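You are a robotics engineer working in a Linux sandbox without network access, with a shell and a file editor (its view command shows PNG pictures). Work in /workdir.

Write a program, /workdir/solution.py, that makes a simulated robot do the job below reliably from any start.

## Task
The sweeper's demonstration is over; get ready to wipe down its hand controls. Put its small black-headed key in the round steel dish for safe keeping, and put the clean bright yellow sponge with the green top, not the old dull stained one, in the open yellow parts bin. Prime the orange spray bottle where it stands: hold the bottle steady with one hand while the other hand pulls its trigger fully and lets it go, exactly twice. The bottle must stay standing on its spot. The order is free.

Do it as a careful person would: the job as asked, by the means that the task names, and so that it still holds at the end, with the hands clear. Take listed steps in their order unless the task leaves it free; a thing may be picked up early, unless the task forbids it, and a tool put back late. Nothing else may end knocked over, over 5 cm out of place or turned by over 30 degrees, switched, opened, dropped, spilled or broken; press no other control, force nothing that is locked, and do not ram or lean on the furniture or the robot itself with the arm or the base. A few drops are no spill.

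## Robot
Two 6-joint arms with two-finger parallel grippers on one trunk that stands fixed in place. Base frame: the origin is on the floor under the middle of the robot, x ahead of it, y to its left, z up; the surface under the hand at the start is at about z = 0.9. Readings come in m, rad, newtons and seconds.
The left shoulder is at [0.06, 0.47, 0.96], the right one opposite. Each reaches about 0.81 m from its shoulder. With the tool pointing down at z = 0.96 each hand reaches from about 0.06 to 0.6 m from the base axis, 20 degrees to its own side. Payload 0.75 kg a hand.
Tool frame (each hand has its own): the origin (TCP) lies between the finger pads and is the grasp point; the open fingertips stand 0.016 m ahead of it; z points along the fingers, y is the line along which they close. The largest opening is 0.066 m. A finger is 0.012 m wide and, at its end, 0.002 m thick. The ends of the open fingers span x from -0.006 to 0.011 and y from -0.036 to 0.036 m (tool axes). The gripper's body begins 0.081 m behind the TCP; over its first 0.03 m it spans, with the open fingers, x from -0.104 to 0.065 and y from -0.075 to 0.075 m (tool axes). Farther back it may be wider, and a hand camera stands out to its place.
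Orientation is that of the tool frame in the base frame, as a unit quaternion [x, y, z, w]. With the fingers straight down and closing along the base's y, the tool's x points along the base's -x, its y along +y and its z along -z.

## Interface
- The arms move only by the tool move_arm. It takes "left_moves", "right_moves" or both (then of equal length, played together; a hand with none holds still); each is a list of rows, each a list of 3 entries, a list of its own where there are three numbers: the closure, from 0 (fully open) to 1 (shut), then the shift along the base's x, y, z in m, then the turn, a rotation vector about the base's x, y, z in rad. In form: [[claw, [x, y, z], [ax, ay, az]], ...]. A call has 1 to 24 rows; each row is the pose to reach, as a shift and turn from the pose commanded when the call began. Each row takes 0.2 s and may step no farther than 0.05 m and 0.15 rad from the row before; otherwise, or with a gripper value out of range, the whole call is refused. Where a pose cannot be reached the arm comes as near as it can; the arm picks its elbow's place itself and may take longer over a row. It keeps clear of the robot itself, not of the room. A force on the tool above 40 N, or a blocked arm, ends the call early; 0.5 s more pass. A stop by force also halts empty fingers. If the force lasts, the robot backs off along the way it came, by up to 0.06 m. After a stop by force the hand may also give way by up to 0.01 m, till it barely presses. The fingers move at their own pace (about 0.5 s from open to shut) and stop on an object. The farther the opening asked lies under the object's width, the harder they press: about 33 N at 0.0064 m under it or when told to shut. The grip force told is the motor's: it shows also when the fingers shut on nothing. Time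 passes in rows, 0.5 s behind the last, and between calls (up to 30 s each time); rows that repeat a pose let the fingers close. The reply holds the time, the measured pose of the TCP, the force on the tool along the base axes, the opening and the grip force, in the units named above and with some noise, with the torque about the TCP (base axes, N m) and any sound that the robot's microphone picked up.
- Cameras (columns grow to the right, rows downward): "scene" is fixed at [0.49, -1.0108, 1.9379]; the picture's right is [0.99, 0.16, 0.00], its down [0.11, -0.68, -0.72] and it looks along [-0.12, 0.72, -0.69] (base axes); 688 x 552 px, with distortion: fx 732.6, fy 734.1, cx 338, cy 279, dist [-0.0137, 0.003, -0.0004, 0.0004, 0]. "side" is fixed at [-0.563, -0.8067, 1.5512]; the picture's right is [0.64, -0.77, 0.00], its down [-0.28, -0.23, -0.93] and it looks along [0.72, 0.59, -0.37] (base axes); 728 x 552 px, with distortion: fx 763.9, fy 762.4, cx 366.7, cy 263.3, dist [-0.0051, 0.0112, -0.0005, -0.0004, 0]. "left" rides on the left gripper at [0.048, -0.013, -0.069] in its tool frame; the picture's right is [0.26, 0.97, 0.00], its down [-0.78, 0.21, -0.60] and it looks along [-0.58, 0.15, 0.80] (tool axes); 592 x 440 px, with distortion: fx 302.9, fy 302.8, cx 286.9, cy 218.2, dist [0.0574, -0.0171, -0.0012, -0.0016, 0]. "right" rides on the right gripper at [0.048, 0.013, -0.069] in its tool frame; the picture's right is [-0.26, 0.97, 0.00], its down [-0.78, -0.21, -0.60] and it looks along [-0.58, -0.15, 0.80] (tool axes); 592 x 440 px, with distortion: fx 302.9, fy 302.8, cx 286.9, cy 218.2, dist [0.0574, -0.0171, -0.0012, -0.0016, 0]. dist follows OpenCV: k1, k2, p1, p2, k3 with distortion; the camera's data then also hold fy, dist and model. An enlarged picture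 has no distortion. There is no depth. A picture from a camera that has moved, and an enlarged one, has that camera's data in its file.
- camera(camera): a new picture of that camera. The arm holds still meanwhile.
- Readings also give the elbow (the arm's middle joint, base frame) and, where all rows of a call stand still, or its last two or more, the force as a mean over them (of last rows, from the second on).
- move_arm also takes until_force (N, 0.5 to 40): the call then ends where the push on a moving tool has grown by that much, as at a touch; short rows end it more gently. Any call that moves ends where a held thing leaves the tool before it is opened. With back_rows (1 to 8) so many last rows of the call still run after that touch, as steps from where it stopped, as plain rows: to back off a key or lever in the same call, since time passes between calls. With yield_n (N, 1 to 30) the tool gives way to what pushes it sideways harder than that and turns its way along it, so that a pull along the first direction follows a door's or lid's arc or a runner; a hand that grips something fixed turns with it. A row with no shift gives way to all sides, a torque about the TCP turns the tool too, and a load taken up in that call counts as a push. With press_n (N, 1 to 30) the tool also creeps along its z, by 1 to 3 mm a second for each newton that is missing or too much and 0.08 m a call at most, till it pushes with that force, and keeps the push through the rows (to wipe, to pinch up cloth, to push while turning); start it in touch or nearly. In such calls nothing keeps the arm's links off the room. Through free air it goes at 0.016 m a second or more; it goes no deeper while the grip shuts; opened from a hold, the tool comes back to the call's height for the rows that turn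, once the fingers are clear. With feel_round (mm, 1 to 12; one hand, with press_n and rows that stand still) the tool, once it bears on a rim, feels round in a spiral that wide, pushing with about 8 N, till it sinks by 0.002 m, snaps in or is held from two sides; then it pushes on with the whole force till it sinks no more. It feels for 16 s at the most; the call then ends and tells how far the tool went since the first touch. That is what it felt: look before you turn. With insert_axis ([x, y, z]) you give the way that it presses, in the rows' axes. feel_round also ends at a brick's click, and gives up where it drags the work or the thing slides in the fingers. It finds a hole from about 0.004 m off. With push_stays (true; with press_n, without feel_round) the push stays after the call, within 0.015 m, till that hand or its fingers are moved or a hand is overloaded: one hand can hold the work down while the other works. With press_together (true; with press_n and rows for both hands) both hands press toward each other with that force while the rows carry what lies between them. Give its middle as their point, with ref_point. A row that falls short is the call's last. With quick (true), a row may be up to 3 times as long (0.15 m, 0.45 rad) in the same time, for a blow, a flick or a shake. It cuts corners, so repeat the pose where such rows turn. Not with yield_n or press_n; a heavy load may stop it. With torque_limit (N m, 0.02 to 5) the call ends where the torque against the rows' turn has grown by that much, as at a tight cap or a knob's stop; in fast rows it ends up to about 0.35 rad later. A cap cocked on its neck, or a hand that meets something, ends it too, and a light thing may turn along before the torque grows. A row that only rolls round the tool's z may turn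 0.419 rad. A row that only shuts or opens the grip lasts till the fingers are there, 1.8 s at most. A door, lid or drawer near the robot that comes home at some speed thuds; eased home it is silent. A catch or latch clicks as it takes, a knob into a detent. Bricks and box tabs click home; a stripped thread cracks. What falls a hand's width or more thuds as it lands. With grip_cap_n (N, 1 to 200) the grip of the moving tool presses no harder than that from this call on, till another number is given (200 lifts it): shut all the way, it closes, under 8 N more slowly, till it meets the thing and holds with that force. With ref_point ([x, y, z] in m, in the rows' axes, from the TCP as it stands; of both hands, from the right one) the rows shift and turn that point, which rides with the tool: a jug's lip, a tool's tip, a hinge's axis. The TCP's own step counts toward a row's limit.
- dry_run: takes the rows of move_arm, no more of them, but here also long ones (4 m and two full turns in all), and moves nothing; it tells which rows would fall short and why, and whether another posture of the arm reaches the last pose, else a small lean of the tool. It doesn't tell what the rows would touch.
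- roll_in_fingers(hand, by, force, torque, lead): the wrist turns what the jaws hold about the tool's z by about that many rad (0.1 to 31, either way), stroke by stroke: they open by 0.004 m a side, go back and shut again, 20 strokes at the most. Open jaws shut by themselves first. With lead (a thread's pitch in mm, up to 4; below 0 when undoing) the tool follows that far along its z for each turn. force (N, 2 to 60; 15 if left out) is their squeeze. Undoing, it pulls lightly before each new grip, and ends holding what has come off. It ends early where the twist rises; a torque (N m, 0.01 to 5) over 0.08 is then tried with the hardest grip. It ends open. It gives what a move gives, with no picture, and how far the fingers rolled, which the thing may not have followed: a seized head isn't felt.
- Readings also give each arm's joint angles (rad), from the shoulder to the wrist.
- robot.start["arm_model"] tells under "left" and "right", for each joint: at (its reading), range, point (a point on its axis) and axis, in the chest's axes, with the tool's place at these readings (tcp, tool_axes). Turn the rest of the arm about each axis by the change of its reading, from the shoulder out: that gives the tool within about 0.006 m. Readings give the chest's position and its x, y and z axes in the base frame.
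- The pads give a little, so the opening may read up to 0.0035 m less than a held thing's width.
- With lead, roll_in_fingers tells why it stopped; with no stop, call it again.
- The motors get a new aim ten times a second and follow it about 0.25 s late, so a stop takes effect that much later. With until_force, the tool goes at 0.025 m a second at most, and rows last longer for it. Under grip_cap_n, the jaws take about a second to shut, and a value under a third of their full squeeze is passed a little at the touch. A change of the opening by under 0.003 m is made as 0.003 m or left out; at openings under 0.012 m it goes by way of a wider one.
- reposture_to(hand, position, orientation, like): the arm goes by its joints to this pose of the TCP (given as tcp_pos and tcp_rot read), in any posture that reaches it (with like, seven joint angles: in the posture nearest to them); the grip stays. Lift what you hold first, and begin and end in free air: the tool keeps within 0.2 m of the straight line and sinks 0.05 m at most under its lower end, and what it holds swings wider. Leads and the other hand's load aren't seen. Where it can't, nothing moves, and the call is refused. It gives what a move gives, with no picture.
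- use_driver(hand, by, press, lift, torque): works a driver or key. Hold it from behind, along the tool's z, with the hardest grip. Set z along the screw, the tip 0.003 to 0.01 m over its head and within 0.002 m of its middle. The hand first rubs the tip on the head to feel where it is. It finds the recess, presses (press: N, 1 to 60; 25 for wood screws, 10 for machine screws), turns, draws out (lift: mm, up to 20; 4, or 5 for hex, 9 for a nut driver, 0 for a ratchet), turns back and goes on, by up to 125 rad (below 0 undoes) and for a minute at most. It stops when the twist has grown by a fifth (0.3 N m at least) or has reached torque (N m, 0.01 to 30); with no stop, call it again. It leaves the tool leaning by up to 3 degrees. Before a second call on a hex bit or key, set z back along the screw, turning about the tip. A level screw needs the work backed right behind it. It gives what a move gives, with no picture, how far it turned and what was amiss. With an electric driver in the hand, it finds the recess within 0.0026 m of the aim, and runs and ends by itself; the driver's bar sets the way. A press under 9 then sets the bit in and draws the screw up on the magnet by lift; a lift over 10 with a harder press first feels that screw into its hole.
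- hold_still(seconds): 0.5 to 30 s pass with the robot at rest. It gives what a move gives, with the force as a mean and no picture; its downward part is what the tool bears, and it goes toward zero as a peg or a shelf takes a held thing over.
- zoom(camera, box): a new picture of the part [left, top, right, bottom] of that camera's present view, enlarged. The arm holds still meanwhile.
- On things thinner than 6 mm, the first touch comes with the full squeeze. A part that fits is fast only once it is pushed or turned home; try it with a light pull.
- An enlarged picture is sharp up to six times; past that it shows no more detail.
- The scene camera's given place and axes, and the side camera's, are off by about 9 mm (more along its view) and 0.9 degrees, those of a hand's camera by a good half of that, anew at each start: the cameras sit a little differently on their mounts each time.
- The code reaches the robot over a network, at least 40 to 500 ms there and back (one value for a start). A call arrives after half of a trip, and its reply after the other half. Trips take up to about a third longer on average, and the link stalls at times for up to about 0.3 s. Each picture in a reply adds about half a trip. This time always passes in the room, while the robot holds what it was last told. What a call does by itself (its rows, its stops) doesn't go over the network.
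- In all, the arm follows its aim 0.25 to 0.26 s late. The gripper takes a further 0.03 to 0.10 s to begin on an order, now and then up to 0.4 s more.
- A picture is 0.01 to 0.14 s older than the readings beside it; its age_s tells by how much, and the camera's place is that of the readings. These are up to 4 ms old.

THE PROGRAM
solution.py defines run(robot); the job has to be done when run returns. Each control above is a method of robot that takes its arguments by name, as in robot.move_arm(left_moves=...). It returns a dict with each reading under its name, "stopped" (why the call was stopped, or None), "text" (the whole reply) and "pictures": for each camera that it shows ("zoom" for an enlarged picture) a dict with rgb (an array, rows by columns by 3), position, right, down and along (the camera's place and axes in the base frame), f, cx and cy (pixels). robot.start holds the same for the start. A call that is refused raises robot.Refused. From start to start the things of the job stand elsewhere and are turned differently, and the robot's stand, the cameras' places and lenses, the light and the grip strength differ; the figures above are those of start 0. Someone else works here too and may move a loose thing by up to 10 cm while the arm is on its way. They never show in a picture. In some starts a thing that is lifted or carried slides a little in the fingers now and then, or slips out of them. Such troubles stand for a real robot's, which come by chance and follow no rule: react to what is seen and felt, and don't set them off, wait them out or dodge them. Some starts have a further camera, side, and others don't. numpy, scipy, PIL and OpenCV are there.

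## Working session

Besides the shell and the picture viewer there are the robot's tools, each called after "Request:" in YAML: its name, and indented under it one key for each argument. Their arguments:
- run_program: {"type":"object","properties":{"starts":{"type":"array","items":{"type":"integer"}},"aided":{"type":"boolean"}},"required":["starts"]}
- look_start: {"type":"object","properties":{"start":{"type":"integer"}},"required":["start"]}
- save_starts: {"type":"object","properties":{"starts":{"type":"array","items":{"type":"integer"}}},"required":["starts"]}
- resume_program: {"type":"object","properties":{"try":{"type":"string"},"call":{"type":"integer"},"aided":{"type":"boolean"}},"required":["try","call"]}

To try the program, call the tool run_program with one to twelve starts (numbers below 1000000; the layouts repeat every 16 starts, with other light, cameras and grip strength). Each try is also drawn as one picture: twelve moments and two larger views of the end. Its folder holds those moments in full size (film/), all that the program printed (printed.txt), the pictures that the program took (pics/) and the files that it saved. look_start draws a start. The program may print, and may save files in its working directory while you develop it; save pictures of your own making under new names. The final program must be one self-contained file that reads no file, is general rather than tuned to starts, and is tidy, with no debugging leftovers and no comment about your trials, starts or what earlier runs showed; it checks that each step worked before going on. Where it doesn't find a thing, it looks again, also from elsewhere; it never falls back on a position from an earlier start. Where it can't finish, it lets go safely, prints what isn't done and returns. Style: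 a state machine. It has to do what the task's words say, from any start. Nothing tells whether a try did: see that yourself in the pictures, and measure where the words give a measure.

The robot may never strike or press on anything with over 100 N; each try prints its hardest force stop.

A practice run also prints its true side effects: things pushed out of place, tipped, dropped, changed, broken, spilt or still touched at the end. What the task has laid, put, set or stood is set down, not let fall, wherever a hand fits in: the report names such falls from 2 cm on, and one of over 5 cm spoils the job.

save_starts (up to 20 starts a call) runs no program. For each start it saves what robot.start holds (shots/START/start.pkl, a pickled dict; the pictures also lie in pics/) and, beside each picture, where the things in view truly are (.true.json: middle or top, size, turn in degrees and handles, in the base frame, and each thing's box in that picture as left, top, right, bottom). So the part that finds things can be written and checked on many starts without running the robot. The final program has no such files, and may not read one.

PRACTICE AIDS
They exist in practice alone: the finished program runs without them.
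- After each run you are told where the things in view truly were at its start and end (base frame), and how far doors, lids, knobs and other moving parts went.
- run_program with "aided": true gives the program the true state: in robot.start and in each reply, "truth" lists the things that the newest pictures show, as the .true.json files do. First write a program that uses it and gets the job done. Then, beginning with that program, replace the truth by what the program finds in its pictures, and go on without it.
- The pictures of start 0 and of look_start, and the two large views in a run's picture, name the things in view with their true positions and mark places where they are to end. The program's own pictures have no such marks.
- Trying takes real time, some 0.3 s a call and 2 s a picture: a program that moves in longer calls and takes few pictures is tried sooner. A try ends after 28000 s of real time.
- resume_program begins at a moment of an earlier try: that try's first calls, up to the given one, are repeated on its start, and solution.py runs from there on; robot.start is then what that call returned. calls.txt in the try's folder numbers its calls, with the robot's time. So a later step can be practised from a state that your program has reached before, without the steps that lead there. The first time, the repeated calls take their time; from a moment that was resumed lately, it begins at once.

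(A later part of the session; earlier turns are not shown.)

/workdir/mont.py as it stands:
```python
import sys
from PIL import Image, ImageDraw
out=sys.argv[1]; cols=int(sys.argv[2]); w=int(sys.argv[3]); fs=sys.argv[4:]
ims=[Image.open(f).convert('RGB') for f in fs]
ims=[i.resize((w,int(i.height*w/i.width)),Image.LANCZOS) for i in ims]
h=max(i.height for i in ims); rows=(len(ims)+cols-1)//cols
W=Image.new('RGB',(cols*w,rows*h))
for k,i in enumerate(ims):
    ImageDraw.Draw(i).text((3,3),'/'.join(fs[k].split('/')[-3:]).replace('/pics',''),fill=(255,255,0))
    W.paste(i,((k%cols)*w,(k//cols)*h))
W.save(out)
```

```bash
cd /workdir && cat src/80_errands.py src/90_job.py
```

```text
# ---------------------------------------------------------------- taking a thing to its container

class Errand:
    """What the key and the sponge have in common. Poses are kept in the frame of the thing that they refer to."""
    thing = container = side = solid = entry_height = None
    comfort = None              # the cost up to which a grasp is taken without making room for it
    FORK = 0.014                # the opening for raking

    def __init__(self, rig):
        self.rig, self.hand, self.done = rig, rig.hands[self.side], False
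        self.hints = []         # where the thing may lie if it is not where it is mapped
        self.rakes = 0
        self.grasp = None       # the tool's poses for taking it, in its frame
        self.taken_at = None    # the tool's pose when it took the thing
        self.hold = None        # the tool's pose in the frame of the held thing
        self.way_down = None    # the tool's pose for setting it down, in the frame of the container

    def faults(self):
        return [] if self.done else [f'the {self.thing} is not in the {self.container}']

    def on_thing(self, pose):
        return self.rig.frame_of(self.thing) @ pose

    def on_container(self, pose):
        return self.rig.frame_of(self.container) @ pose

    def plan_grasp(self):
        """Tells whether there is a grasp with room enough. The more often room was made, the less will do."""
        for cost, grasp in self.grasps():
            self.grasp = grasp
            return cost < self.comfort + self.rakes
        return False

    def crampedness(self, places):
        """The cost of each place for the thing: the table should be bare there, with nothing standing close by."""
        radius = 15 + self.rig.shapes[self.thing].extent / 2 / MM
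        ground = places[:, None] + np.vstack([oval(radius, radius, 0), oval(radius / 2, radius / 2, 0)])
        air = places[:, None] + np.vstack([oval(radius, radius, 40), oval(60, 60, 110)])
        view = self.rig.view(self.side)
        view.block(posed(self.on_thing(np.eye(4)), self.solid))
        shown = view.shows(ground.reshape(-1, 3)).reshape(ground.shape[:2])
        foreign = np.where(shown, sample(view.colour(grey), view.project(ground)), 0.2).mean(1)
        return 6 * foreign + crowding(self.rig.distance(air, self.hand, [self.thing]), 0.03)

    def rake_clear(self):
        """Sets the fingertips down behind the thing and rakes it into the open."""
        hand, corners = self.hand, self.solid[0]
        _, half_width, height = corners.max(0)
        self.rakes += 1
        heading, length, lean, roll = grid(np.arange(0, 360, 15) * DEG, (0.035, 0.05, 0.065), np.arange(-45, 31, 15) * DEG,
                                           (0, np.pi))
        ahead = about(2, heading)[:, :, 0]
        behind = (-ahead @ corners.T).max(1) + 10 * MM + height * np.tan(np.maximum(lean + FINGER_TAPER, 0))
        starts = tip_at(tool_turn(heading, np.pi / 2 + lean, roll), *(-behind * ahead.T[:2]), 5 * MM * abs(np.sin(lean)))
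        ends = shifted(starts, ahead * (behind - half_width - 5 * MM + length)[:, None])
        goals = carry(self.rig.frame_of(self.thing), ahead * length[:, None])
        stages = [hand.above(self.on_thing(starts), height + 0.04), self.on_thing(starts), self.on_thing(ends)]
        costs = self.crampedness(goals) + 10 * length + (lean / 1.2) ** 2 + hand.wrist_turn(stages[1])
        best = hand.choose(stages, costs, 0.02, opening=self.FORK, touching=[self.thing])
        hand.grip(0.036)
        hand.travel(stages[0][best])
        self.rig.watch(hand, self.thing, self.rig.fixed_cameras)
        hand.grip(self.FORK)
        start, end = self.on_thing(starts[best]), self.on_thing(ends[best])
        self.hints = [goals[best, :2]]
        self.rig.forget(self.thing)
        hand.settle(hand.above(start, height + 0.01))
        hand.descend(start)
        with suppress(Slip):
            hand.slide(shifted(end, -2 * MM * UP), pace=0.005)
        hand.rise(height + 0.03, 0.01)

    def seat(self, hold):
        self.hold, self.hand.load = hold, posed(inverse(hold), self.solid)

    def take_over(self):
        """The thing is in the fingers: it leaves the map and becomes the hand's load."""
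        self.seat(inverse(self.rig.frame_of(self.thing)) @ self.hand.pose)
        self.rig.forget(self.thing)
        with suppress(Slip):
            self.hand.rise(0.04, 0.01)
        self.check_hold()

    def check_hold(self):
        if not self.holding():
            raise Setback(f'the {self.thing} is not in the fingers')

    def carry_over(self):
        """Brings the thing over the container. If that has been moved, or may have been, the hand looks for it anew."""
        hand, rig = self.hand, self.rig
        hand.rise(TABLE_Z + self.entry_height - hand.pose[2, 3])
        rig.glance()
        in_doubt = self.container not in rig.vouched
        if in_doubt:
            rig.find(hand, self.container)
        self.way_down = self.plan_way_down()
        hand.travel(hand.above(self.on_container(self.way_down), self.entry_height))
        self.check_hold()
        try:
            rig.watch(hand, self.container, rig.fixed_cameras, convincing)
        except OutOfSight:
            if not in_doubt:
                rig.vouched.discard(self.container)
                raise

    def put_back(self):
        """Takes the held thing down to the table where it came from."""
        hand = self.hand
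        hand.travel(hand.above(self.taken_at, 0.04))
        hand.slide(self.taken_at, pace=0.006)

    def let_go(self):
        """Opens the fingers and lifts them clear of whatever they may be among."""
        hand = self.hand
        if hand.load:
            self.hints, hand.load = [hand.pose[:2, 3]], []
        hand.grip(FULL_OPENING)
        hand.rise(TABLE_Z + self.entry_height - hand.pose[2, 3])


class KeyErrand(Errand):
    thing, container, side = 'key', 'dish', 'left'
    solid, entry_height, comfort = [np.vstack(KEY.parts)], 0.075, 1.8
    OPENING = 0.044

    def holding(self):
        return 0.004 < self.hand.width < 0.036 and self.hand.squeeze > 5

    def grasps(self):
        """The head is pinched across its width, with both fingertips down on the table."""
        hand = self.hand
        flip, skew, pitch = grid((0, np.pi), np.arange(-24, 25, 6) * DEG, np.arange(-48, 49, 8) * DEG)
        turns = about(2, flip + skew) @ tool_turn(0, np.pi / 2 + pitch)
        grasps = tip_at(turns, 0.0, 0.0, 5 * MM * abs(np.sin(pitch)))
        stages = [hand.above(self.on_thing(grasps), h) for h in (0, 0.03, 0.06)]
        costs = (skew / 0.35) ** 2 + (pitch / 0.9) ** 2
        return [(cost, grasps[k]) for cost, k in hand.ranked(stages, costs, 0.025, opening=self.OPENING)]

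    def pick(self):
        hand, grasp = self.hand, self.grasp
        hand.grip(self.OPENING)
        hand.travel(hand.above(self.on_thing(grasp), 0.055))
        self.rig.watch(hand, 'key')
        hand.settle(hand.above(self.on_thing(grasp), 0.016), 2.5 * MM)
        self.rig.watch(hand, 'key')
        self.taken_at = self.on_thing(grasp)
        hand.descend(self.taken_at)
        for force in (7, 200):
            hand.grip(0.0, force)
        self.check_hold()
        self.take_over()

    def plan_way_down(self):
        hand = self.hand
        yaw, x, y, tilt = grid(np.arange(0, 360, 15) * DEG, *[np.array([-15, 0, 15]) * MM] * 2, np.array([-15, 0, 15]) * DEG)
        lying = frame(about(2, yaw) @ about(1, tilt), np.column_stack([x, y, DISH_FLOOR + 0.012 * abs(tilt)]))
        ways = lying @ frame(origin=(-0.01, 0, 0)) @ self.hold
        poses = self.on_container(ways)
        costs = (np.hypot(x, y) / 0.03) ** 2 + (tilt / 0.2) ** 2 + hand.wrist_turn(poses)
        stages = [hand.above(poses, h) for h in (0, 0.03, self.entry_height)]
        return ways[hand.choose(stages, costs, 0.022, opening=self.OPENING)]

    def set_down(self):
        hand, pose = self.hand, self.on_container(self.way_down)
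        hand.slide(hand.above(pose, 0.04), hand.above(pose, 0.012))
        hand.settle(pose, 3 * MM, pace=0.004, tries=3)
        if hand.pose[2, 3] > pose[2, 3] + 0.012:
            raise Setback('the key does not come down to the floor of the dish')
        hand.grip(self.OPENING)
        hand.load = []
        hand.rise(self.entry_height)

    def lies_inside(self, view):
        """Whether the floor of the dish shows a dark patch of the size of the key's head."""
        floor = view.stamp(posed(self.on_container(np.eye(4)), [oval(60, 60, 4)])) > view.blocked
        head = view.stamp(posed(self.on_container(np.eye(4)), [KEY_HEAD])).sum()
        if floor.sum() < 5 * head:
            return False
        brightness = view.rgb.mean(2)
        patches = (floor & (brightness < 0.55 * np.median(brightness[floor]))).astype(np.uint8)
        kernel = cv2.getStructuringElement(cv2.MORPH_ELLIPSE, (int(0.45 * np.sqrt(head)) | 1,) * 2)
        stats = cv2.connectedComponentsWithStats(cv2.morphologyEx(patches, cv2.MORPH_OPEN, kernel))[2]
        return any(0.5 * head < area < 1.6 * head for area in stats[1:, cv2.CC_STAT_AREA])


class SpongeErrand(Errand):
    """The sponge is as wide as the open jaws, so it is pinched by an edge: one finger digs in under its side
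    while the other presses on its top."""
    thing, container, side = 'sponge', 'bin', 'right'
    solid, entry_height, comfort = [SPONGE_BLOCK], 0.15, 4.5
    OPENING = 0.026

    def holding(self):
        return self.hand.width < 0.04 and self.hand.squeeze > 2.5

    def check_hold(self):
        """Also fits the sponge to the hand's picture, which tells how it now sits in the fingers."""
        super().check_hold()
        hand, level = self.hand, standing(np.zeros(3))
        view = self.rig.view(hand.side, past_load=False)
        view.pose = level @ self.hold @ inverse(hand.pose) @ view.pose
        slack = own_motions(level) * ([12 * MM] * 3 + [12 * DEG] * 3)
        view.doubt = slack @ slack.T
        sighting = match(view, SPONGE, np.zeros(2), 0.025, 0.0)
        if plausible(sighting):
            self.seat(inverse(standing(sighting.spot)) @ level @ self.hold)

    def grasps(self):
        hand = self.hand
        face, roll, dip, skew, tilt, along = grid(np.arange(4), (-np.pi / 2, np.pi / 2), np.array([50, 55, 60]) * DEG,
                                                  *[np.arange(-20, 21, 10) * DEG] * 2, np.array([-12, 0, 12]) * MM)
        turns = about(2, skew) @ about(1, tilt) @ tool_turn(np.pi / 2, dip, roll)
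        across = turns[:, :, 1] * np.sign(turns[:, 2, 1:2])
        side = -SPONGE_SIZE[1 - face % 2] / 2

        def lower_finger_at(inside, height, opening):
            tips = tip_at(turns, along - 0.02 * across[:, 0], side + inside, height + 5 * MM * abs(np.sin(tilt)))
            return frame(about(2, face * np.pi / 2)) @ shifted(tips, across * opening / 2)

        ways = np.array([lower_finger_at(-10 * MM, 14 * MM, FULL_OPENING), lower_finger_at(-5 * MM, 0, FULL_OPENING),
                         lower_finger_at(-2 * MM, 0, 0.052), lower_finger_at(13 * MM, 0, 0.034)])
        poses = self.on_thing(ways)
        costs = (1.5 * (face % 2) + ((dip - 54 * DEG) / 0.2) ** 2 + (skew / 0.45) ** 2 + (tilt / 0.4) ** 2
                 + (along / 0.025) ** 2)
        stages = [hand.above(poses[0], 0.04), *poses]
        return [(cost, ways[:, k]) for cost, k in hand.ranked(stages, costs, 0.022, touching=['sponge'])]

    def pick(self):
        hand, way = self.hand, self.grasp
        hand.travel(hand.above(self.on_thing(way[0]), 0.04))
        self.rig.watch(hand, 'sponge')
        hand.settle(self.on_thing(way[0]), 3 * MM)
        self.rig.watch(hand, 'sponge')
        hand.descend(self.on_thing(way[1]), 2 * MM)
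        self.taken_at = self.on_thing(way[3])
        with suppress(Slip):
            hand.slide(self.on_thing(way[2]), pace=0.004, opening=0.052)
            hand.slide(self.taken_at, pace=0.002, opening=0.034)
        hand.grip(self.OPENING)
        self.take_over()

    def plan_way_down(self):
        """The hand has to stand nearly upright in the bin, so the sponge comes down on its far edge."""
        hand = self.hand
        ahead = np.arctan2(self.hold[1, 2], self.hold[0, 2])
        heading, x, y, tip, pitch = grid(np.arange(0, 360, 15) * DEG, np.arange(-60, 61, 20) * MM, np.arange(-12, 13, 12) * MM,
                                         np.arange(10, 41, 10) * DEG, np.arange(-12, 13, 12) * DEG)
        turns = about(2, heading) @ about(1, tip) @ about(0, pitch) @ about(2, -ahead)
        middle = np.array([0, 0, SPONGE_SIZE[2] / 2])
        height = abs(turns[:, 2]) @ SPONGE_SIZE / 2
        ways = frame(turns, np.column_stack([x, y, BIN_FLOOR + height]) - turns @ middle) @ self.hold
        poses = self.on_container(ways)
        costs = ((height - middle[2]) / 0.015) ** 2 + hand.wrist_turn(poses) + (x / 0.08) ** 2
        return ways[hand.choose([hand.above(poses, h) for h in (0, 0.05, 0.1)], costs, 0.025)]

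    def set_down(self):
        """From where its far edge touches, the sponge is bent down as flat as the bin lets the hand go."""
        hand = self.hand
        down = self.on_container(self.way_down)
        corners = carry(down, hand.load[0])[:, 2]
        touching = shifted(down, (TABLE_Z + BIN_FLOOR - corners.min()) * UP)
        flatter = shifted(touching, -np.arange(0, max(np.ptp(corners) - 0.044, MM), 0.004)[:, None] * UP)
        down = flatter[np.cumprod(hand.clearance(hand.joints_for(flatter)) > 0.01)[1:].sum()]
        hand.slide(*[hand.above(touching, h) for h in (0.12, 0.08, 0.05)], pace=0.015)
        hand.settle(hand.above(touching, 0.05), 3 * MM, tries=2)
        for _ in range(3):
            with suppress(Slip):
                hand.slide(hand.above(touching, 0.02), touching, down, pace=0.008)
                hand.descend(down, 2 * MM)
            hand.grip(FULL_OPENING)
            hand.load = []
            hand.rise(0.03, 0.01)
            if not self.clings():
                break

    def clings(self):
        """Whether the sponge moves when the open fingers are shut a little."""
        before = self.rig.view(self.hand.side)
        self.hand.grip(0.036)
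        after = self.rig.view(self.hand.side)
        self.hand.grip(FULL_OPENING)
        changed = sum((one.colour(green) * other.colour(yellow))[(one.blocked | other.blocked) == 0].sum()
                      for one, other in ((before, after), (after, before)))
        return changed > 0.04 * before.colour(green).sum() + 100

    def lies_inside(self, view):
        """Whether the sponge's green shows low down in the bin."""
        pose = self.on_container(np.eye(4))
        low_down = view.stamp(posed(pose, [box((-112, 112), (-68, 68), (4, 60))]))
        opening = view.stamp(posed(pose, [box((-112, 112), (-70, 70), [125])]))
        whole = view.stamp(posed(pose, SPONGE.parts)).sum()
        return (view.colour(green)[(low_down & opening) > view.blocked] > 0.5).sum() > 0.15 * whole


# ---------------------------------------------------------------- the job

class State(Enum):
    SURVEY = auto()
    CALIBRATE = auto()
    CHOOSE = auto()
    FIND = auto()
    MAKE_ROOM = auto()
    PICK = auto()
    CARRY = auto()
    SET_DOWN = auto()
    PUT_BACK = auto()
    PLAN_PRIMING = auto()
    HOLD_BOTTLE = auto()
    REACH_TRIGGER = auto()
    PULL = auto()
    RELEASE = auto()
    LET_GO = auto()
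    RECOVER = auto()
    GIVE_UP = auto()
    REPORT = auto()
    DONE = auto()


class Job:
    """Each state is the method of its name, which returns the next state. A Setback leads to RECOVER."""
    PATIENCE = 7    # setbacks after which a chore is left; twice as many end the job

    def __init__(self, robot):
        self.rig = Rig(robot)
        self.priming = Priming(self.rig)
        self.chores = [KeyErrand(self.rig), SpongeErrand(self.rig), self.priming]
        self.chore, self.setbacks = None, Counter()

    def run(self):
        state = State.SURVEY
        while state is not State.DONE:
            state = self.step(state)

    def step(self, state):
        try:
            return getattr(self, state.name.lower())()
        except Setback as setback:
            print(f'{state.name}: {setback}')
            self.setbacks[self.chore] += 1
            return State.RECOVER if self.setbacks[self.chore] < 2 * self.PATIENCE else State.GIVE_UP

    def worth_trying(self, chore):
        return not chore.done and self.setbacks[chore] < self.PATIENCE

    def survey(self):
        rig = self.rig
        for camera in rig.fixed_cameras:
            rig.study(rig.view(camera, rig.robot.start['pictures'][camera]), {'sponge'} - set(rig.shapes))
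        return State.CALIBRATE

    def calibrate(self):
        """Where the fingers do not stand out from what lies behind them, the hand tries again over the table."""
        for hand in self.rig.hands.values():
            for place in lookouts(hand)[:3]:
                if self.rig.calibrate(hand):
                    break
                self.rig.face(hand, np.append(place, TABLE_Z), 0.3)
        return State.CHOOSE

    def choose(self):
        chore = next(filter(self.worth_trying, self.chores), None)
        if chore is not self.chore:
            for hand in self.rig.hands.values():
                hand.rest()
        if chore is None:
            return State.REPORT
        self.chore = chore
        return State.PLAN_PRIMING if chore is self.priming else State.FIND

    def find(self):
        """Looks into the container, and for the thing if it is not there."""
        rig, errand = self.rig, self.chore
        if 'bottle' not in rig.shapes:
            rig.find(errand.hand, 'bottle')
        rig.find(errand.hand, errand.container)
        errand.done = errand.lies_inside(rig.view(errand.side))
        if errand.done:
            return State.CHOOSE
        rig.find(errand.hand, errand.thing, errand.hints)
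        return State.PICK if errand.plan_grasp() else State.MAKE_ROOM

    def make_room(self):
        self.setbacks[self.chore] += 1
        self.chore.rake_clear()
        self.chore.let_go()
        return State.CHOOSE

    def pick(self):
        self.chore.pick()
        return State.CARRY

    def carry(self):
        self.chore.carry_over()
        return State.SET_DOWN

    def set_down(self):
        self.chore.set_down()
        self.chore.let_go()
        return State.FIND

    def put_back(self):
        self.chore.put_back()
        self.chore.let_go()
        return State.CHOOSE

    def plan_priming(self):
        for hand in self.rig.hands.values():
            hand.rest()
        for hand in self.rig.hands.values():
            self.rig.find(hand, 'bottle')
            hand.rest()
        self.priming.plan()
        return State.HOLD_BOTTLE

    def hold_bottle(self):
        self.priming.take_hold()
        return State.REACH_TRIGGER

    def reach_trigger(self):
        self.priming.reach_trigger()
        return State.LET_GO if self.priming.done else State.PULL

    def pull(self):
        self.priming.pull()
        return State.RELEASE

    def release(self):
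        self.priming.release()
        return State.LET_GO if self.priming.done else State.REACH_TRIGGER

    def let_go(self):
        if self.priming.engaged:
            self.priming.let_go()
            self.priming.check_bottle()
        return State.CHOOSE

    def recover(self):
        if self.chore is None:
            return State.CALIBRATE
        if self.chore is self.priming:
            return State.LET_GO
        if self.chore.hand.load and self.chore.holding():
            return State.CARRY if self.worth_trying(self.chore) else State.PUT_BACK
        self.chore.let_go()
        return State.CHOOSE

    def give_up(self):
        for hand in self.rig.hands.values():
            with suppress(Setback):
                hand.grip(FULL_OPENING)
                hand.load = []
                hand.rest()
        return State.REPORT

    def report(self):
        faults = [fault for chore in self.chores for fault in chore.faults()]
        print('Not done: ' + '; '.join(faults) if faults else 'The job is done.')
        return State.DONE


def run(robot):
    Job(robot).run()
```

```bash
cd /workdir && sed -n 150,400p runs/028_start6/trace.txt | grep -v "^     \(bin\|bottle\|sponge\|other\|(sponge\)" | cut -c1-240; cat runs/028_start6/printed.txt
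```

```text
     dish 0.93 1.00 252 [1.0 -1.6 0.6|0.1 0.1 -0.3] at 0.587 0.191 0 chi [0]
     key 0.65 0.55 39 [0.3 -0.4 -0.0|-0.0 -0.0 -0.1] at 0.414 0.161 -88 chi [0]
  #51 l 12 rows tcp [0.407 0.162 1.034] w 44.0 g 0 F 7 q [-0.75  0.2   1.42  0.07  1.3  -1.13]  
  #52 camera scene
     dish 0.91 1.00 245 [0.9 -1.2 0.5|0.1 0.1 -0.4] at 0.587 0.191 0 chi [0]
     key 0.66 0.53 39 [0.2 -0.4 -0.0|-0.0 -0.0 -0.2] at 0.414 0.161 -88 chi [0]
  #53 l 12 rows tcp [0.418 0.158 0.973] w 44.0 g 0 F 7 q [-0.72  0.32  1.43  0.01  1.25 -2.36]  
  #54 camera scene
     dish 0.90 1.00 243 [0.8 -1.1 0.5|0.1 0.1 -0.4] at 0.587 0.191 0 chi [0]
     (key? 0.57 0.51 39 in sight 0.47)
  #55 camera left
     key 0.97 1.00 307 [0.0 -1.4 0.0|-0.0 0.0 -0.0] at 0.414 0.160 -88 chi [0]
  #56 l 4 rows tcp [0.417 0.158 0.933] w 44.0 g 0 F 7 q [-0.72  0.4   1.44 -0.    1.24 -2.35]  
     settle miss (tool) [ 1.2 -0.4 -1.1]
  #57 camera left
     key 0.98 1.00 399 [0.3 0.6 -1.1|-0.0 0.0 0.1] at 0.414 0.162 -87 chi [0]
  #58 l 5 rows tcp [0.419 0.159 0.917] w 44.0 g 0 F 21 q [-0.72  0.44  1.44  0.01  1.23 -2.35]  
  #59 l 2 rows tcp [0.42  0.158 0.917] w 25.3 g 8 F 13 q [-0.72  0.44  1.43  0.01  1.23 -2.35]  
  #60 l 2 rows tcp [0.42  0.158 0.917] w 24.9 g 32 F 11 q [-0.72  0.44  1.43  0.01  1.23 -2.35]  
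  #61 l 5 rows tcp [0.421 0.157 0.958] w 24.9 g 31 F 9 q [-0.72  0.36  1.43  0.01  1.23 -2.35]  
== CARRY KeyErrand at call 61, 93 s
  #62 l 1 rows tcp [0.421 0.157 0.976] w 24.9 g 31 F 9 q [-0.72  0.32  1.43  0.01  1.23 -2.35]  
  #63 camera scene
     dish 0.89 1.00 240 [0.6 -1.0 0.6|0.1 0.1 -0.5] at 0.587 0.191 0 chi [0]
     plan left cost 1.90 own 0.56 clear [15. 29. 50.] q [-0.47  0.86  0.65  0.01  1.63 -2.57] 0.1s
  #64 l 7 rows tcp [0.57  0.215 1.006] w 24.9 g 31 F 35 q [-0.47  0.72  0.66  0.    1.59 -2.58]  
  #65 camera scene
     dish 0.91 0.88 217 [0.6 0.1 -0.2|-0.1 0.0 -0.5] at 0.587 0.192 0 chi [0]
  #66 camera left
     dish 0.98 0.31 410 [0.9 -2.2 2.6|-0.1 -0.2 -0.5] at 0.588 0.190 0 chi [0]
  #67 camera scene
     dish 0.91 0.88 217 [0.4 0.1 -0.2|-0.1 0.0 -0.5] at 0.588 0.192 0 chi [0]
== SET_DOWN KeyErrand at call 67, 97 s
  #68 l 6 rows tcp [0.573 0.212 0.947] w 24.9 g 32 F 17 q [-0.47  0.85  0.61  0.01  1.62 -2.59]  
  #69 l 4 rows tcp [0.573 0.211 0.932] w 24.9 g 32 F 34 q [-0.47  0.87  0.63  0.    1.61 -2.58]  
     settle miss (tool) [-1.2 -0.9 -1. ]
  #70 l 2 rows tcp [0.573 0.212 0.933] w 43.8 g 0 F 7 q [-0.47  0.87  0.63  0.    1.61 -2.58]  
  #71 l 4 rows tcp [0.573 0.21  0.971] w 43.8 g 0 F 17 q [-0.47  0.8   0.62 -0.    1.61 -2.58]  stopped in row 4 (left hand): the force on the tool passed its limit at 40 N (the readings
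!! setback
== RECOVER KeyErrand at call 71, 107 s
  #72 l 2 rows tcp [0.573 0.211 0.971] w 65.8 g 0 F 15 q [-0.47  0.8   0.62  0.    1.61 -2.58]  
  #73 l 1 rows tcp [0.573 0.21  0.979] w 65.8 g 0 F 24 q [-0.47  0.8   0.6   0.    1.63 -2.58]  
== CHOOSE KeyErrand at call 73, 110 s
== FIND KeyErrand at call 73, 110 s
     plan left cost 0.36 own 0.25 clear [50.] q [-0.59  0.26  1.14  0.06  1.22 -2.21] 0.0s
  #74 l 6 rows tcp [0.571 0.21  0.995] w 65.8 g 0 F 36 q [-0.47  0.75  0.64  0.    1.6  -2.56]  stopped in row 2 (left hand): the force on the tool passed its limit at 40 N (the readings
!! setback
== RECOVER KeyErrand at call 74, 111 s
  #75 l 2 rows tcp [0.572 0.209 0.994] w 65.8 g 0 F 35 q [-0.47  0.76  0.63  0.    1.6  -2.56]  
== CHOOSE KeyErrand at call 75, 113 s
== FIND KeyErrand at call 75, 113 s
     plan left cost 0.36 own 0.24 clear [50.] q [-0.59  0.26  1.14  0.06  1.22 -2.21] 0.0s
  #76 l 7 rows tcp [0.569 0.206 1.004] w 65.8 g 0 F 35 q [-0.48  0.72  0.67  0.01  1.57 -2.52]  stopped in row 3 (left hand): the force on the tool passed its limit at 40 N (the readings
!! setback
== RECOVER KeyErrand at call 76, 114 s
  #77 l 2 rows tcp [0.57  0.206 1.003] w 65.8 g 0 F 34 q [-0.48  0.72  0.67  0.01  1.57 -2.53]  
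== CHOOSE KeyErrand at call 77, 115 s
  #78 l 11 rows tcp [0.481 0.373 1.178] w 65.8 g 0 F 24 q [-0.22  0.12  1.05 -0.02  1.66 -1.21]  
  #79 camera scene
     dish 0.86 1.00 233 [0.3 -0.8 0.2|0.1 0.1 -0.6] at 0.588 0.191 -0 chi [0]
  #80 l 10 rows tcp [0.317 0.471 1.24 ] w 65.8 g 0 F 16 q [ 0.01 -0.44  1.43 -0.01  1.74 -0.01]  
  #81 camera scene
     dish 0.88 1.00 238 [0.6 -0.8 0.3|0.1 0.1 -0.5] at 0.588 0.191 -0 chi [0]
== REPORT KeyErrand at call 81, 122 s
SET_DOWN: the left hand was stopped in row 4 (left hand): the force on the tool passed its limit at 40 N (the readings are from after the stop); the commanded pose is now the measured one
FIND: the left hand was stopped in row 2 (left hand): the force on the tool passed its limit at 40 N (the readings are from after the stop); the commanded pose is now the measured one
FIND: the left hand was stopped in row 3 (left hand): the force on the tool passed its limit at 40 N (the readings are from after the stop); the commanded pose is now the measured one
Not done: the key is not in the dish
max force 36 heard []
```

```bash
cd /workdir && ls runs/028_start6 runs/028_start6/film | head -80; cat runs/028_start6/calls.txt | head -40
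```

```text
runs/028_start6:
calls.txt
film
film.png
fit_000_scene.jpg
fit_000_side.jpg
fit_004_left.jpg
fit_008_right.jpg
fit_010_scene.jpg
fit_011_left.jpg
fit_013_scene.jpg
fit_016_scene.jpg
fit_017_left.jpg
fit_021_scene.jpg
fit_023_scene.jpg
fit_024_left.jpg
fit_034_scene.jpg
fit_035_left.jpg
fit_037_scene.jpg
fit_039_side.jpg
fit_042_scene.jpg
fit_043_left.jpg
fit_046_scene.jpg
fit_047_left.jpg
fit_050_scene.jpg
fit_052_scene.jpg
fit_054_scene.jpg
fit_055_left.jpg
fit_057_left.jpg
fit_063_scene.jpg
fit_065_scene.jpg
fit_066_left.jpg
fit_067_scene.jpg
fit_079_scene.jpg
fit_081_scene.jpg
log.pkl
pics
printed.txt
solution.py
trace.txt

runs/028_start6/film:
00_0s.png
01_14s.png
02_20s.png
03_34s.png
04_53s.png
05_61s.png
06_72s.png
07_81s.png
08_94s.png
09_105s.png
10_119s.png
11_123s.png
1 2.0 s move_arm
2 2.4 s camera
3 4.1 s move_arm
4 4.6 s camera
5 6.4 s move_arm
6 6.9 s camera
7 9.1 s move_arm
8 9.5 s camera
9 13.4 s move_arm
10 13.8 s camera
11 14.6 s camera
12 15.3 s camera
13 15.9 s camera
14 16.8 s zoom
15 19.5 s move_arm
16 19.9 s camera
17 20.8 s camera
18 21.8 s camera
19 23.7 s move_arm
20 28.3 s move_arm
21 28.8 s camera
22 33.5 s move_arm
23 34.0 s camera
24 34.8 s camera
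25 36.6 s move_arm
26 38.1 s move_arm
27 39.3 s move_arm
28 41.2 s move_arm
29 44.9 s move_arm
30 46.6 s move_arm
31 48.4 s move_arm
32 49.8 s move_arm
33 52.9 s move_arm
34 53.3 s camera
35 54.1 s camera
36 55.0 s camera
37 55.6 s camera
38 56.6 s zoom
39 57.2 s camera
40 58.1 s zoom
```

```bash
cd /workdir && cat src/10_geometry.py src/20_robot.py src/40_things.py
```

```text
"""Put the key in the steel dish and the clean sponge in the yellow bin, and prime the orange spray bottle.

Things are found by fitting their known shapes to the outlines of their colours in the pictures. The fixed
cameras give a rough map; every grasp is then steered by the hand's own camera, which is first calibrated
on the fingers that it sees. The trigger is pulled by squeezing it against the bottle's collar while the
other hand holds the neck. The job itself is the state machine in class Job.
"""
import itertools
from collections import Counter
from contextlib import suppress
from dataclasses import dataclass
from enum import Enum, auto

import cv2
import numpy as np
from scipy.linalg import block_diag
from scipy.ndimage import distance_transform_edt
from scipy.spatial import ConvexHull
from scipy.spatial.transform import Rotation

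MM = 0.001
DEG = np.pi / 180
UP = np.array([0.0, 0.0, 1.0])
FAR = 0.05
TABLE_Z = 0.9
WORK_ZONE = ((0.2, 0.8), (-0.65, 0.65))


# ---------------------------------------------------------------- geometry

def turn(vector):
    return Rotation.from_rotvec(vector).as_matrix()


def turn_vector(matrix):
    return Rotation.from_matrix(matrix).as_rotvec()


def about(axis, angle):
    """Rotations about the x, y or z axis (0, 1, 2) by one angle or an array of them."""
    angle = np.asarray(angle, float)
    i, j = (axis + 1) % 3, (axis + 2) % 3
    matrix = np.zeros(angle.shape + (3, 3))
    matrix[..., axis, axis] = 1
    matrix[..., i, i] = matrix[..., j, j] = np.cos(angle)
    matrix[..., j, i] = np.sin(angle)
    matrix[..., i, j] = -np.sin(angle)
    return matrix


def frame(rotation=np.eye(3), origin=(0, 0, 0)):
    rotation, origin = np.asarray(rotation), np.asarray(origin)
    pose = np.zeros(np.broadcast_shapes(rotation.shape[:-2], origin.shape[:-1]) + (4, 4))
    pose[..., :3, :3], pose[..., :3, 3], pose[..., 3, 3] = rotation, origin, 1
    return pose


def inverse(pose):
    back = np.swapaxes(pose[..., :3, :3], -1, -2)
    return frame(back, -(back @ pose[..., :3, 3:])[..., 0])


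def moved(pose, change):
    """The pose after a shift, and a turn about its own origin, in the outer axes."""
    return frame(turn(change[3:]) @ pose[:3, :3], pose[:3, 3] + change[:3])


def gap(pose, other):
    """The shift and the turn that lead from one pose to another."""
    return np.concatenate([other[:3, 3] - pose[:3, 3], turn_vector(other[:3, :3] @ pose[:3, :3].T)])


def carry(pose, points):
    """Points (n, 3) given in the frame of each pose, in the outer frame."""
    return points @ np.swapaxes(pose[..., :3, :3], -1, -2) + pose[..., None, :3, 3]


def shifted(pose, shift):
    return frame(pose[..., :3, :3], pose[..., :3, 3] + shift)


def backed(pose, distance):
    """A tool pose drawn back along its fingers."""
    return shifted(pose, -distance * pose[..., :3, 2])


def standing(spot):
    """The frame of a thing on the table at spot = (x, y, yaw); three more numbers raise it and lean it."""
    rise, *lean = spot[3:] if len(spot) > 3 else (0, 0, 0)
    return frame(turn([*lean, 0]) @ about(2, spot[2]), [spot[0], spot[1], TABLE_Z + rise])


def motion_at(point):
    """How a small shift and turn about the origin move a thing at the point: x, y, yaw, rise and leans."""
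    matrix = np.eye(6)
    matrix[:3, 3:] = np.cross(np.eye(3), point).T
    return matrix[[0, 1, 5, 2, 3, 4]]


def turns_about(points, axes):
    """Small turns about axes through points, as columns of a shift and a turn about the origin."""
    return np.vstack([np.cross(points, axes).T, np.transpose(axes)])


def wrap(angle, period=2 * np.pi):
    return (angle + period / 2) % period - period / 2


def ramp(value, zero, one):
    return np.clip((value - zero) / (one - zero), 0, 1)


def grid(*axes):
    """All combinations of the given values, as one array for each axis."""
    return [a.ravel() for a in np.meshgrid(*axes, indexing='ij')]


# ---------------------------------------------------------------- solids: lists of convex parts, given in mm

def box(xs, ys, zs):
    return MM * np.array(list(itertools.product(xs, ys, zs)), float)


def oval(half_x, half_y, z, squareness=2.0):
    angle = np.linspace(0, 2 * np.pi, 32, endpoint=False)
    unit = np.column_stack([np.cos(angle), np.sin(angle)])
    rim = np.sign(unit) * abs(unit) ** (2 / squareness) * [half_x, half_y]
    return MM * np.column_stack([rim, np.full(len(rim), z)])


def drum(radius, low, high):
    return np.vstack([oval(radius, radius, low), oval(radius, radius, high)])


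def slab(profile, half_width):
    """A side profile of (x, z) corners, with a width along y."""
    return np.vstack([box([x], (-half_width, half_width), [z]) for x, z in profile])


def plate(half_profile, low, high):
    """A top view of (x, y) corners, mirrored in y, with a height."""
    return np.vstack([box([x], (-y, y), (low, high)) for x, y in half_profile])


def rounded(half_x, half_y, radius, low, high):
    arc = np.linspace(0, np.pi / 2, 5)
    corners = [(side * (half_x - radius + radius * np.cos(a)), half_y - radius + radius * np.sin(a))
               for side in (-1, 1) for a in arc]
    return plate(corners, low, high)


def posed(pose, parts):
    return [carry(pose, part) for part in parts]


def skin(parts, spacing):
    """Points spread over the surface of a solid."""
    points = []
    for part in parts:
        for corners in part[ConvexHull(part).simplices]:
            n = int(np.linalg.norm(corners - np.roll(corners, 1, 0), axis=1).max() / spacing * 1.5) + 1
            a, b = grid(np.arange(n + 1), np.arange(n + 1))
            points.append(np.column_stack([a, b, n - a - b])[a + b <= n] / n @ corners)
    points = np.vstack([np.vstack(parts)] + points)
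    return points[np.unique(np.round(points / spacing), axis=0, return_index=True)[1]]


class Field:
    """The signed distance to a solid, looked up in a grid."""

    def __init__(self, parts, cell):
        corners = np.vstack(parts)
        self.cell, self.low = cell, corners.min(0) - FAR
        self.size = np.ceil((corners.max(0) + FAR - self.low) / cell).astype(int)
        inside = np.zeros(self.size, bool)
        for part in parts:
            first = ((part.min(0) - self.low) / cell).astype(int) - 1
            last = ((part.max(0) - self.low) / cell).astype(int) + 2
            index = np.column_stack(grid(*map(np.arange, first, last)))
            for plane in ConvexHull(part).equations:
                index = index[(self.low + index * cell) @ plane[:3] + plane[3] < cell / 2]
            inside[tuple(index.T)] = True
        self.distance = (cell * (distance_transform_edt(~inside) - distance_transform_edt(inside))).astype(np.float32)

    def nearest(self, pose, points):
        """The least distance of each row of points from the solid at the pose; FAR at the most."""
        index = ((points - pose[:3, 3]) @ pose[:3, :3] - self.low) / self.cell + 0.5
        near = ((index >= 0) & (index < self.size)).all(-1)
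        distances = np.full(near.shape, FAR)
        distances[near] = self.distance[tuple(index[near].astype(int).T)]
        return np.minimum(distances.min(-1), FAR)


# ---------------------------------------------------------------- the arms: kinematics and shape

SHOULDER = {'left': np.array([0.06, 0.47, 0.96]), 'right': np.array([0.06, -0.47, 0.96])}
JOINT_SIGNS = {'left': np.array([-1, 1, 1, -1, 1, -1]), 'right': np.ones(6)}
UPPER_ARM = np.array([0.05955, 0.0, 0.3])
FOREARM = 0.3
WRIST_TO_TCP = 0.1997
TOOL_AXES = np.array([[0.0, 0, 1], [0, 1, 0], [-1, 0, 0]])
JOINT_LOW = np.array([-2.0, -1.6, 0.4, -2.5, 0.13, -2.95])
JOINT_HIGH = np.array([2.0, 1.18, 2.9, 2.5, 2.15, 2.95])
REST = np.array([0.0, -0.45, 1.45, 0.0, 1.75, 0.0])
FULL_OPENING = 0.066
FINGERTIP, FINGER_TAPER = np.array([0.0025, 0.0, 0.016]), 15 * DEG


def tool_turn(azimuth, dip, roll=0.0):
    """The fingers point along the azimuth, dipped below level; with no roll they close level."""
    return about(2, azimuth) @ about(1, dip) @ about(0, roll) @ TOOL_AXES


def forward(side, joints):
    """The frames of the tool and of the forearm."""
    waist, shoulder, elbow, roll, pitch, spin = np.moveaxis(joints, -1, 0)
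    elbow_at = SHOULDER[side] + about(2, waist) @ about(1, shoulder) @ UPPER_ARM
    forearm = about(2, waist) @ about(1, shoulder + elbow - np.pi / 2)
    tool = forearm @ about(0, roll) @ about(1, pitch) @ about(0, spin) @ TOOL_AXES
    tcp = elbow_at + FOREARM * forearm[..., 0] + WRIST_TO_TCP * tool[..., 2]
    return frame(tool, tcp), frame(forearm, elbow_at)


def joint_motions(side, joints):
    """How each joint moves the tool, as columns of a shift and a turn about the origin."""
    tool, forearm = forward(side, joints)
    wrist, across, along = backed(tool, WRIST_TO_TCP)[:3, 3], forearm[:3, 1], forearm[:3, 0]
    axes = [UP, across, across, along, turn(joints[3] * along) @ across, tool[:3, 2]]
    return turns_about([SHOULDER[side], SHOULDER[side], forearm[:3, 3], wrist, wrist, wrist], axes)


def solve(side, tool):
    """The joints (elbow up, wrist bent forward) for tool poses; out of reach, the elbow comes out straight."""
    wrist = tool[..., :3, 3] - WRIST_TO_TCP * tool[..., :3, 2] - SHOULDER[side]
    reach, upper = np.linalg.norm(wrist, axis=-1), np.linalg.norm(UPPER_ARM)
    rise = np.arcsin(wrist[..., 2] / reach)
    at_shoulder = np.arccos(np.clip((upper ** 2 + reach ** 2 - FOREARM ** 2) / (2 * upper * reach), -1, 1))
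    at_wrist = np.arccos(np.clip((FOREARM ** 2 + reach ** 2 - upper ** 2) / (2 * FOREARM * reach), -1, 1))
    waist = np.arctan2(wrist[..., 1], wrist[..., 0])
    shoulder = np.pi / 2 - rise - at_shoulder - np.arctan2(UPPER_ARM[0], UPPER_ARM[2])
    forearm = about(2, waist) @ about(1, at_wrist - rise)
    m = np.swapaxes(forearm, -1, -2) @ tool[..., :3, :3] @ TOOL_AXES.T
    return np.stack([waist, shoulder, at_wrist - rise + np.pi / 2 - shoulder,
                     np.arctan2(m[..., 1, 0], -m[..., 2, 0]), np.arccos(np.clip(m[..., 0, 0], -1, 1)),
                     np.arctan2(m[..., 0, 1], m[..., 0, 2])], -1)


def spare(joints):
    """The radians left to the nearest joint limit."""
    return np.minimum(joints - JOINT_LOW, JOINT_HIGH - joints).min(-1)


def awkwardness(joints):
    """The cost of a posture. With the elbow near straight, the joints' friction passes for a great force;
    with the wrist near straight, small moves take wide turns."""
    return (4 * np.maximum(0.25 - spare(joints), 0) + 5 * np.maximum(1.05 - joints[..., 2], 0) ** 2
            + 4 * np.maximum(0.5 - joints[..., 4], 0) + 0.04 * abs(joints - REST)[..., 3:].sum(-1))


def tip_at(turns, x, y, z):
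    """Tool poses with these turns and the middle between the fingertips at these places."""
    return frame(turns, np.stack(np.broadcast_arrays(x, y, z), -1) - turns @ FINGERTIP)


FINGER_END = np.vstack([box((-2.4, 7.3), (0.3, 2), [16]), box((-15.2, 15.2), (3.7, 17.9), [-21.6])])
FINGER_MIDDLE = np.vstack([FINGER_END[4:], box((-27, 24), (6, 32), [-53])])
FINGER_ROOT = np.vstack([FINGER_MIDDLE[4:], box((-22, 22), (1, 33), [-62]), box((-20, 20), (1, 30), [-80])])
HAND_BODY = [box((-24, 24), (-75, 75), (-106, -79)),
             box((-30, 30), (-32, 32), (-140, -106)),
             slab([(-61, -110), (-98, -92), (-108, -118), (-72, -138)], 22),
             box((-62, -30), (-14, 14), (-138, -116)),
             slab([(24, -90), (44, -80), (54, -68), (67, -81), (55, -95), (24, -98)], 24),
             drum(36, -220, -140)]
FOREARM_BODY = [box((0, 300), (-30, 30), (-25, 35))]


def fingers(opening, sections=(FINGER_END, FINGER_MIDDLE, FINGER_ROOT)):
    return [(part + [0, opening / 2, 0]) * [1, side, 1] for side in (1, -1) for part in sections]


def finger_skin(opening):
    points = FINGER_SKIN + [0, opening / 2, 0]
    return np.vstack([points, points * [1, -1, 1]])


FINGER_SKIN = skin([FINGER_END, FINGER_MIDDLE, FINGER_ROOT], 8 * MM)
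HAND_SKIN = np.vstack([skin(HAND_BODY[:-1], 8 * MM), skin(HAND_BODY[-1:], 20 * MM)])
FOREARM_SKIN = skin(FOREARM_BODY, 30 * MM)
ARM_FIELDS = (Field(HAND_BODY + fingers(0.04), 4 * MM), Field(FOREARM_BODY, 8 * MM))


# ---------------------------------------------------------------- the things

# The bottle: the origin lies under its neck, and x points out of the nozzle.
BOTTLE_RINGS = [oval(50.1, 27.1, 0, 2.6), oval(53.7, 28, 8, 2.6), oval(53.6, 28.6, 100, 2.6),
                oval(47.3, 25.8, 116, 2.6), oval(30.8, 21.3, 147, 2.5), oval(15.5, 15.9, 177),
                oval(13.6, 13.6, 186), oval(13.6, 13.6, 208.6)]
BOTTLE_BODY = [np.vstack(BOTTLE_RINGS[:4])] + [np.vstack(BOTTLE_RINGS[k:k + 2]) for k in range(3, 7)]
COLLAR = [drum(16.5, 208.6, 226.2), drum(10.7, 226.2, 240)]
TRIGGER = [slab([(31.2, 246), (40.6, 247), (39.6, 220.6), (47.2, 220.6)], 6.2),
           slab([(38.8, 201.6), (43.9, 201.6), (39.6, 220.6), (47.2, 220.6)], 6.2)]
TRIGGER_PIVOT = np.array([36, 0, 248]) * MM
TRIGGER_TRAVEL = 20 * DEG
NOZZLE = [box((45, 58), (-7.4, 7.4), (252.8, 267.8))]
SPRAY_HEAD = (slab([(45, 250), (45, 268), (42, 270), (-24, 267), (-31, 262), (-35, 245), (-16, 238), (14, 240)], 12.5),
              slab([(-31, 262), (-39.5, 232), (-34, 226.5), (-16, 238)], 12.5))
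BOTTLE_TOP = COLLAR + TRIGGER + NOZZLE
BOTTLE = Shape(orange, BOTTLE_BODY + BOTTLE_TOP, 2 * np.pi, SPRAY_HEAD, least_fill=0.5,
               field=Field([*BOTTLE_BODY, *BOTTLE_TOP, *SPRAY_HEAD], 2.5 * MM))
HEAD_FIELD, TRIGGER_FIELD = Field([*NOZZLE, *SPRAY_HEAD], 1.5 * MM), Field(TRIGGER, 2 * MM)
OTHER_BOTTLE = Shape(blue, BOTTLE_BODY, np.pi, least_fill=0.5, least_score=0.45,
                     field=Field([np.vstack([oval(62, 36, 0, 3), oval(62, 36, 120, 3), oval(66, 28, 275, 3)])], 5 * MM))

# The key: the origin lies under the widest part of its head, and x points along the blade.
KEY_HEAD = plate([(-12, 8), (-11, 10.8), (-8, 12.6), (7, 12.6), (17.5, 5.5)], 0, 6)
KEY_BLADE = [box((17.5, 21.5), (-5, 5), (2, 4)), plate([(21.5, 3), (34, 3), (37.5, 0.3)], 2, 4)]
KEY = Shape(grey, [KEY_HEAD] + KEY_BLADE, 2 * np.pi, marker=black)

DISH_FLOOR = 14 * MM
DISH_WALL = np.vstack([box((58, 62), (-12, 12), [0]), box((69, 75), (-15, 15), [42])])
DISH = Shape(steel, [drum(73, 40, 42)], 0, least_score=0.5,
             field=Field(list(carry(frame(about(2, np.arange(16) * np.pi / 8)), DISH_WALL)), 3 * MM))

SPONGE_SIZE, SPONGE_BLOCK = np.array([96, 66, 32]) * MM, box((-48, 48), (-33, 33), (0, 32))
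SPONGE = Shape(green, [rounded(47.5, 32, 8, 24, 31), rounded(46.5, 31, 7, 31, 32)], np.pi,
               trim=(foam, [rounded(47.5, 32, 8, 1, 24)]), field=Field([SPONGE_BLOCK], 4 * MM))

# The bin: x points out of its low front.
BIN_WALLS = [np.vstack([box((-117.5, 117.5), (side * 71, side * 75), [125]),
                        box((-114, 114), (side * 68, side * 71), [0])]) for side in (-1, 1)]
BIN_WALLS += [np.vstack([box((-117.5, -113), (-75, 75), [125]), box((-114, -111), (-71, 71), [0])]),
              np.vstack([box((112, 116), (-73, 73), [65]), box((111, 114), (-71, 71), [0])]),
              box((-114, 114), (-71, 71), (0, 4)), box((-117, -102), (-73, 73), (112, 121)),
              box((114, 117.5), (-74, -63), (65, 125)), box((114, 117.5), (63, 74), (65, 125))]
BIN_SIDES = BIN_WALLS[:3] + BIN_WALLS[5:6]
BIN = Shape(yellow, BIN_WALLS, np.pi, lopsided=True,
            field=Field(BIN_SIDES + [part * [-1, 1, 1] for part in BIN_SIDES[2:]], 2.5 * MM))
BIN_FLOOR = 4 * MM

# The shapes in which each thing may be found.
THINGS = {'bottle': [BOTTLE], 'bin': [BIN], 'dish': [DISH], 'other bottle': [OTHER_BOTTLE],
          'sponge': [SPONGE], 'key': [KEY]}
FIXTURES = ('bottle', 'bin', 'dish', 'other bottle')
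```

```bash
cd /workdir && python3 mont.py /tmp/m1.png 3 560 runs/028_start6/film/02_20s.png runs/028_start6/film/03_34s.png runs/028_start6/film/04_53s.png runs/028_start6/fit_017_left.jpg runs/028_start6/fit_024_left.jpg runs/028_start6/fit_035_left.jpg
```

```text
(no output)
```

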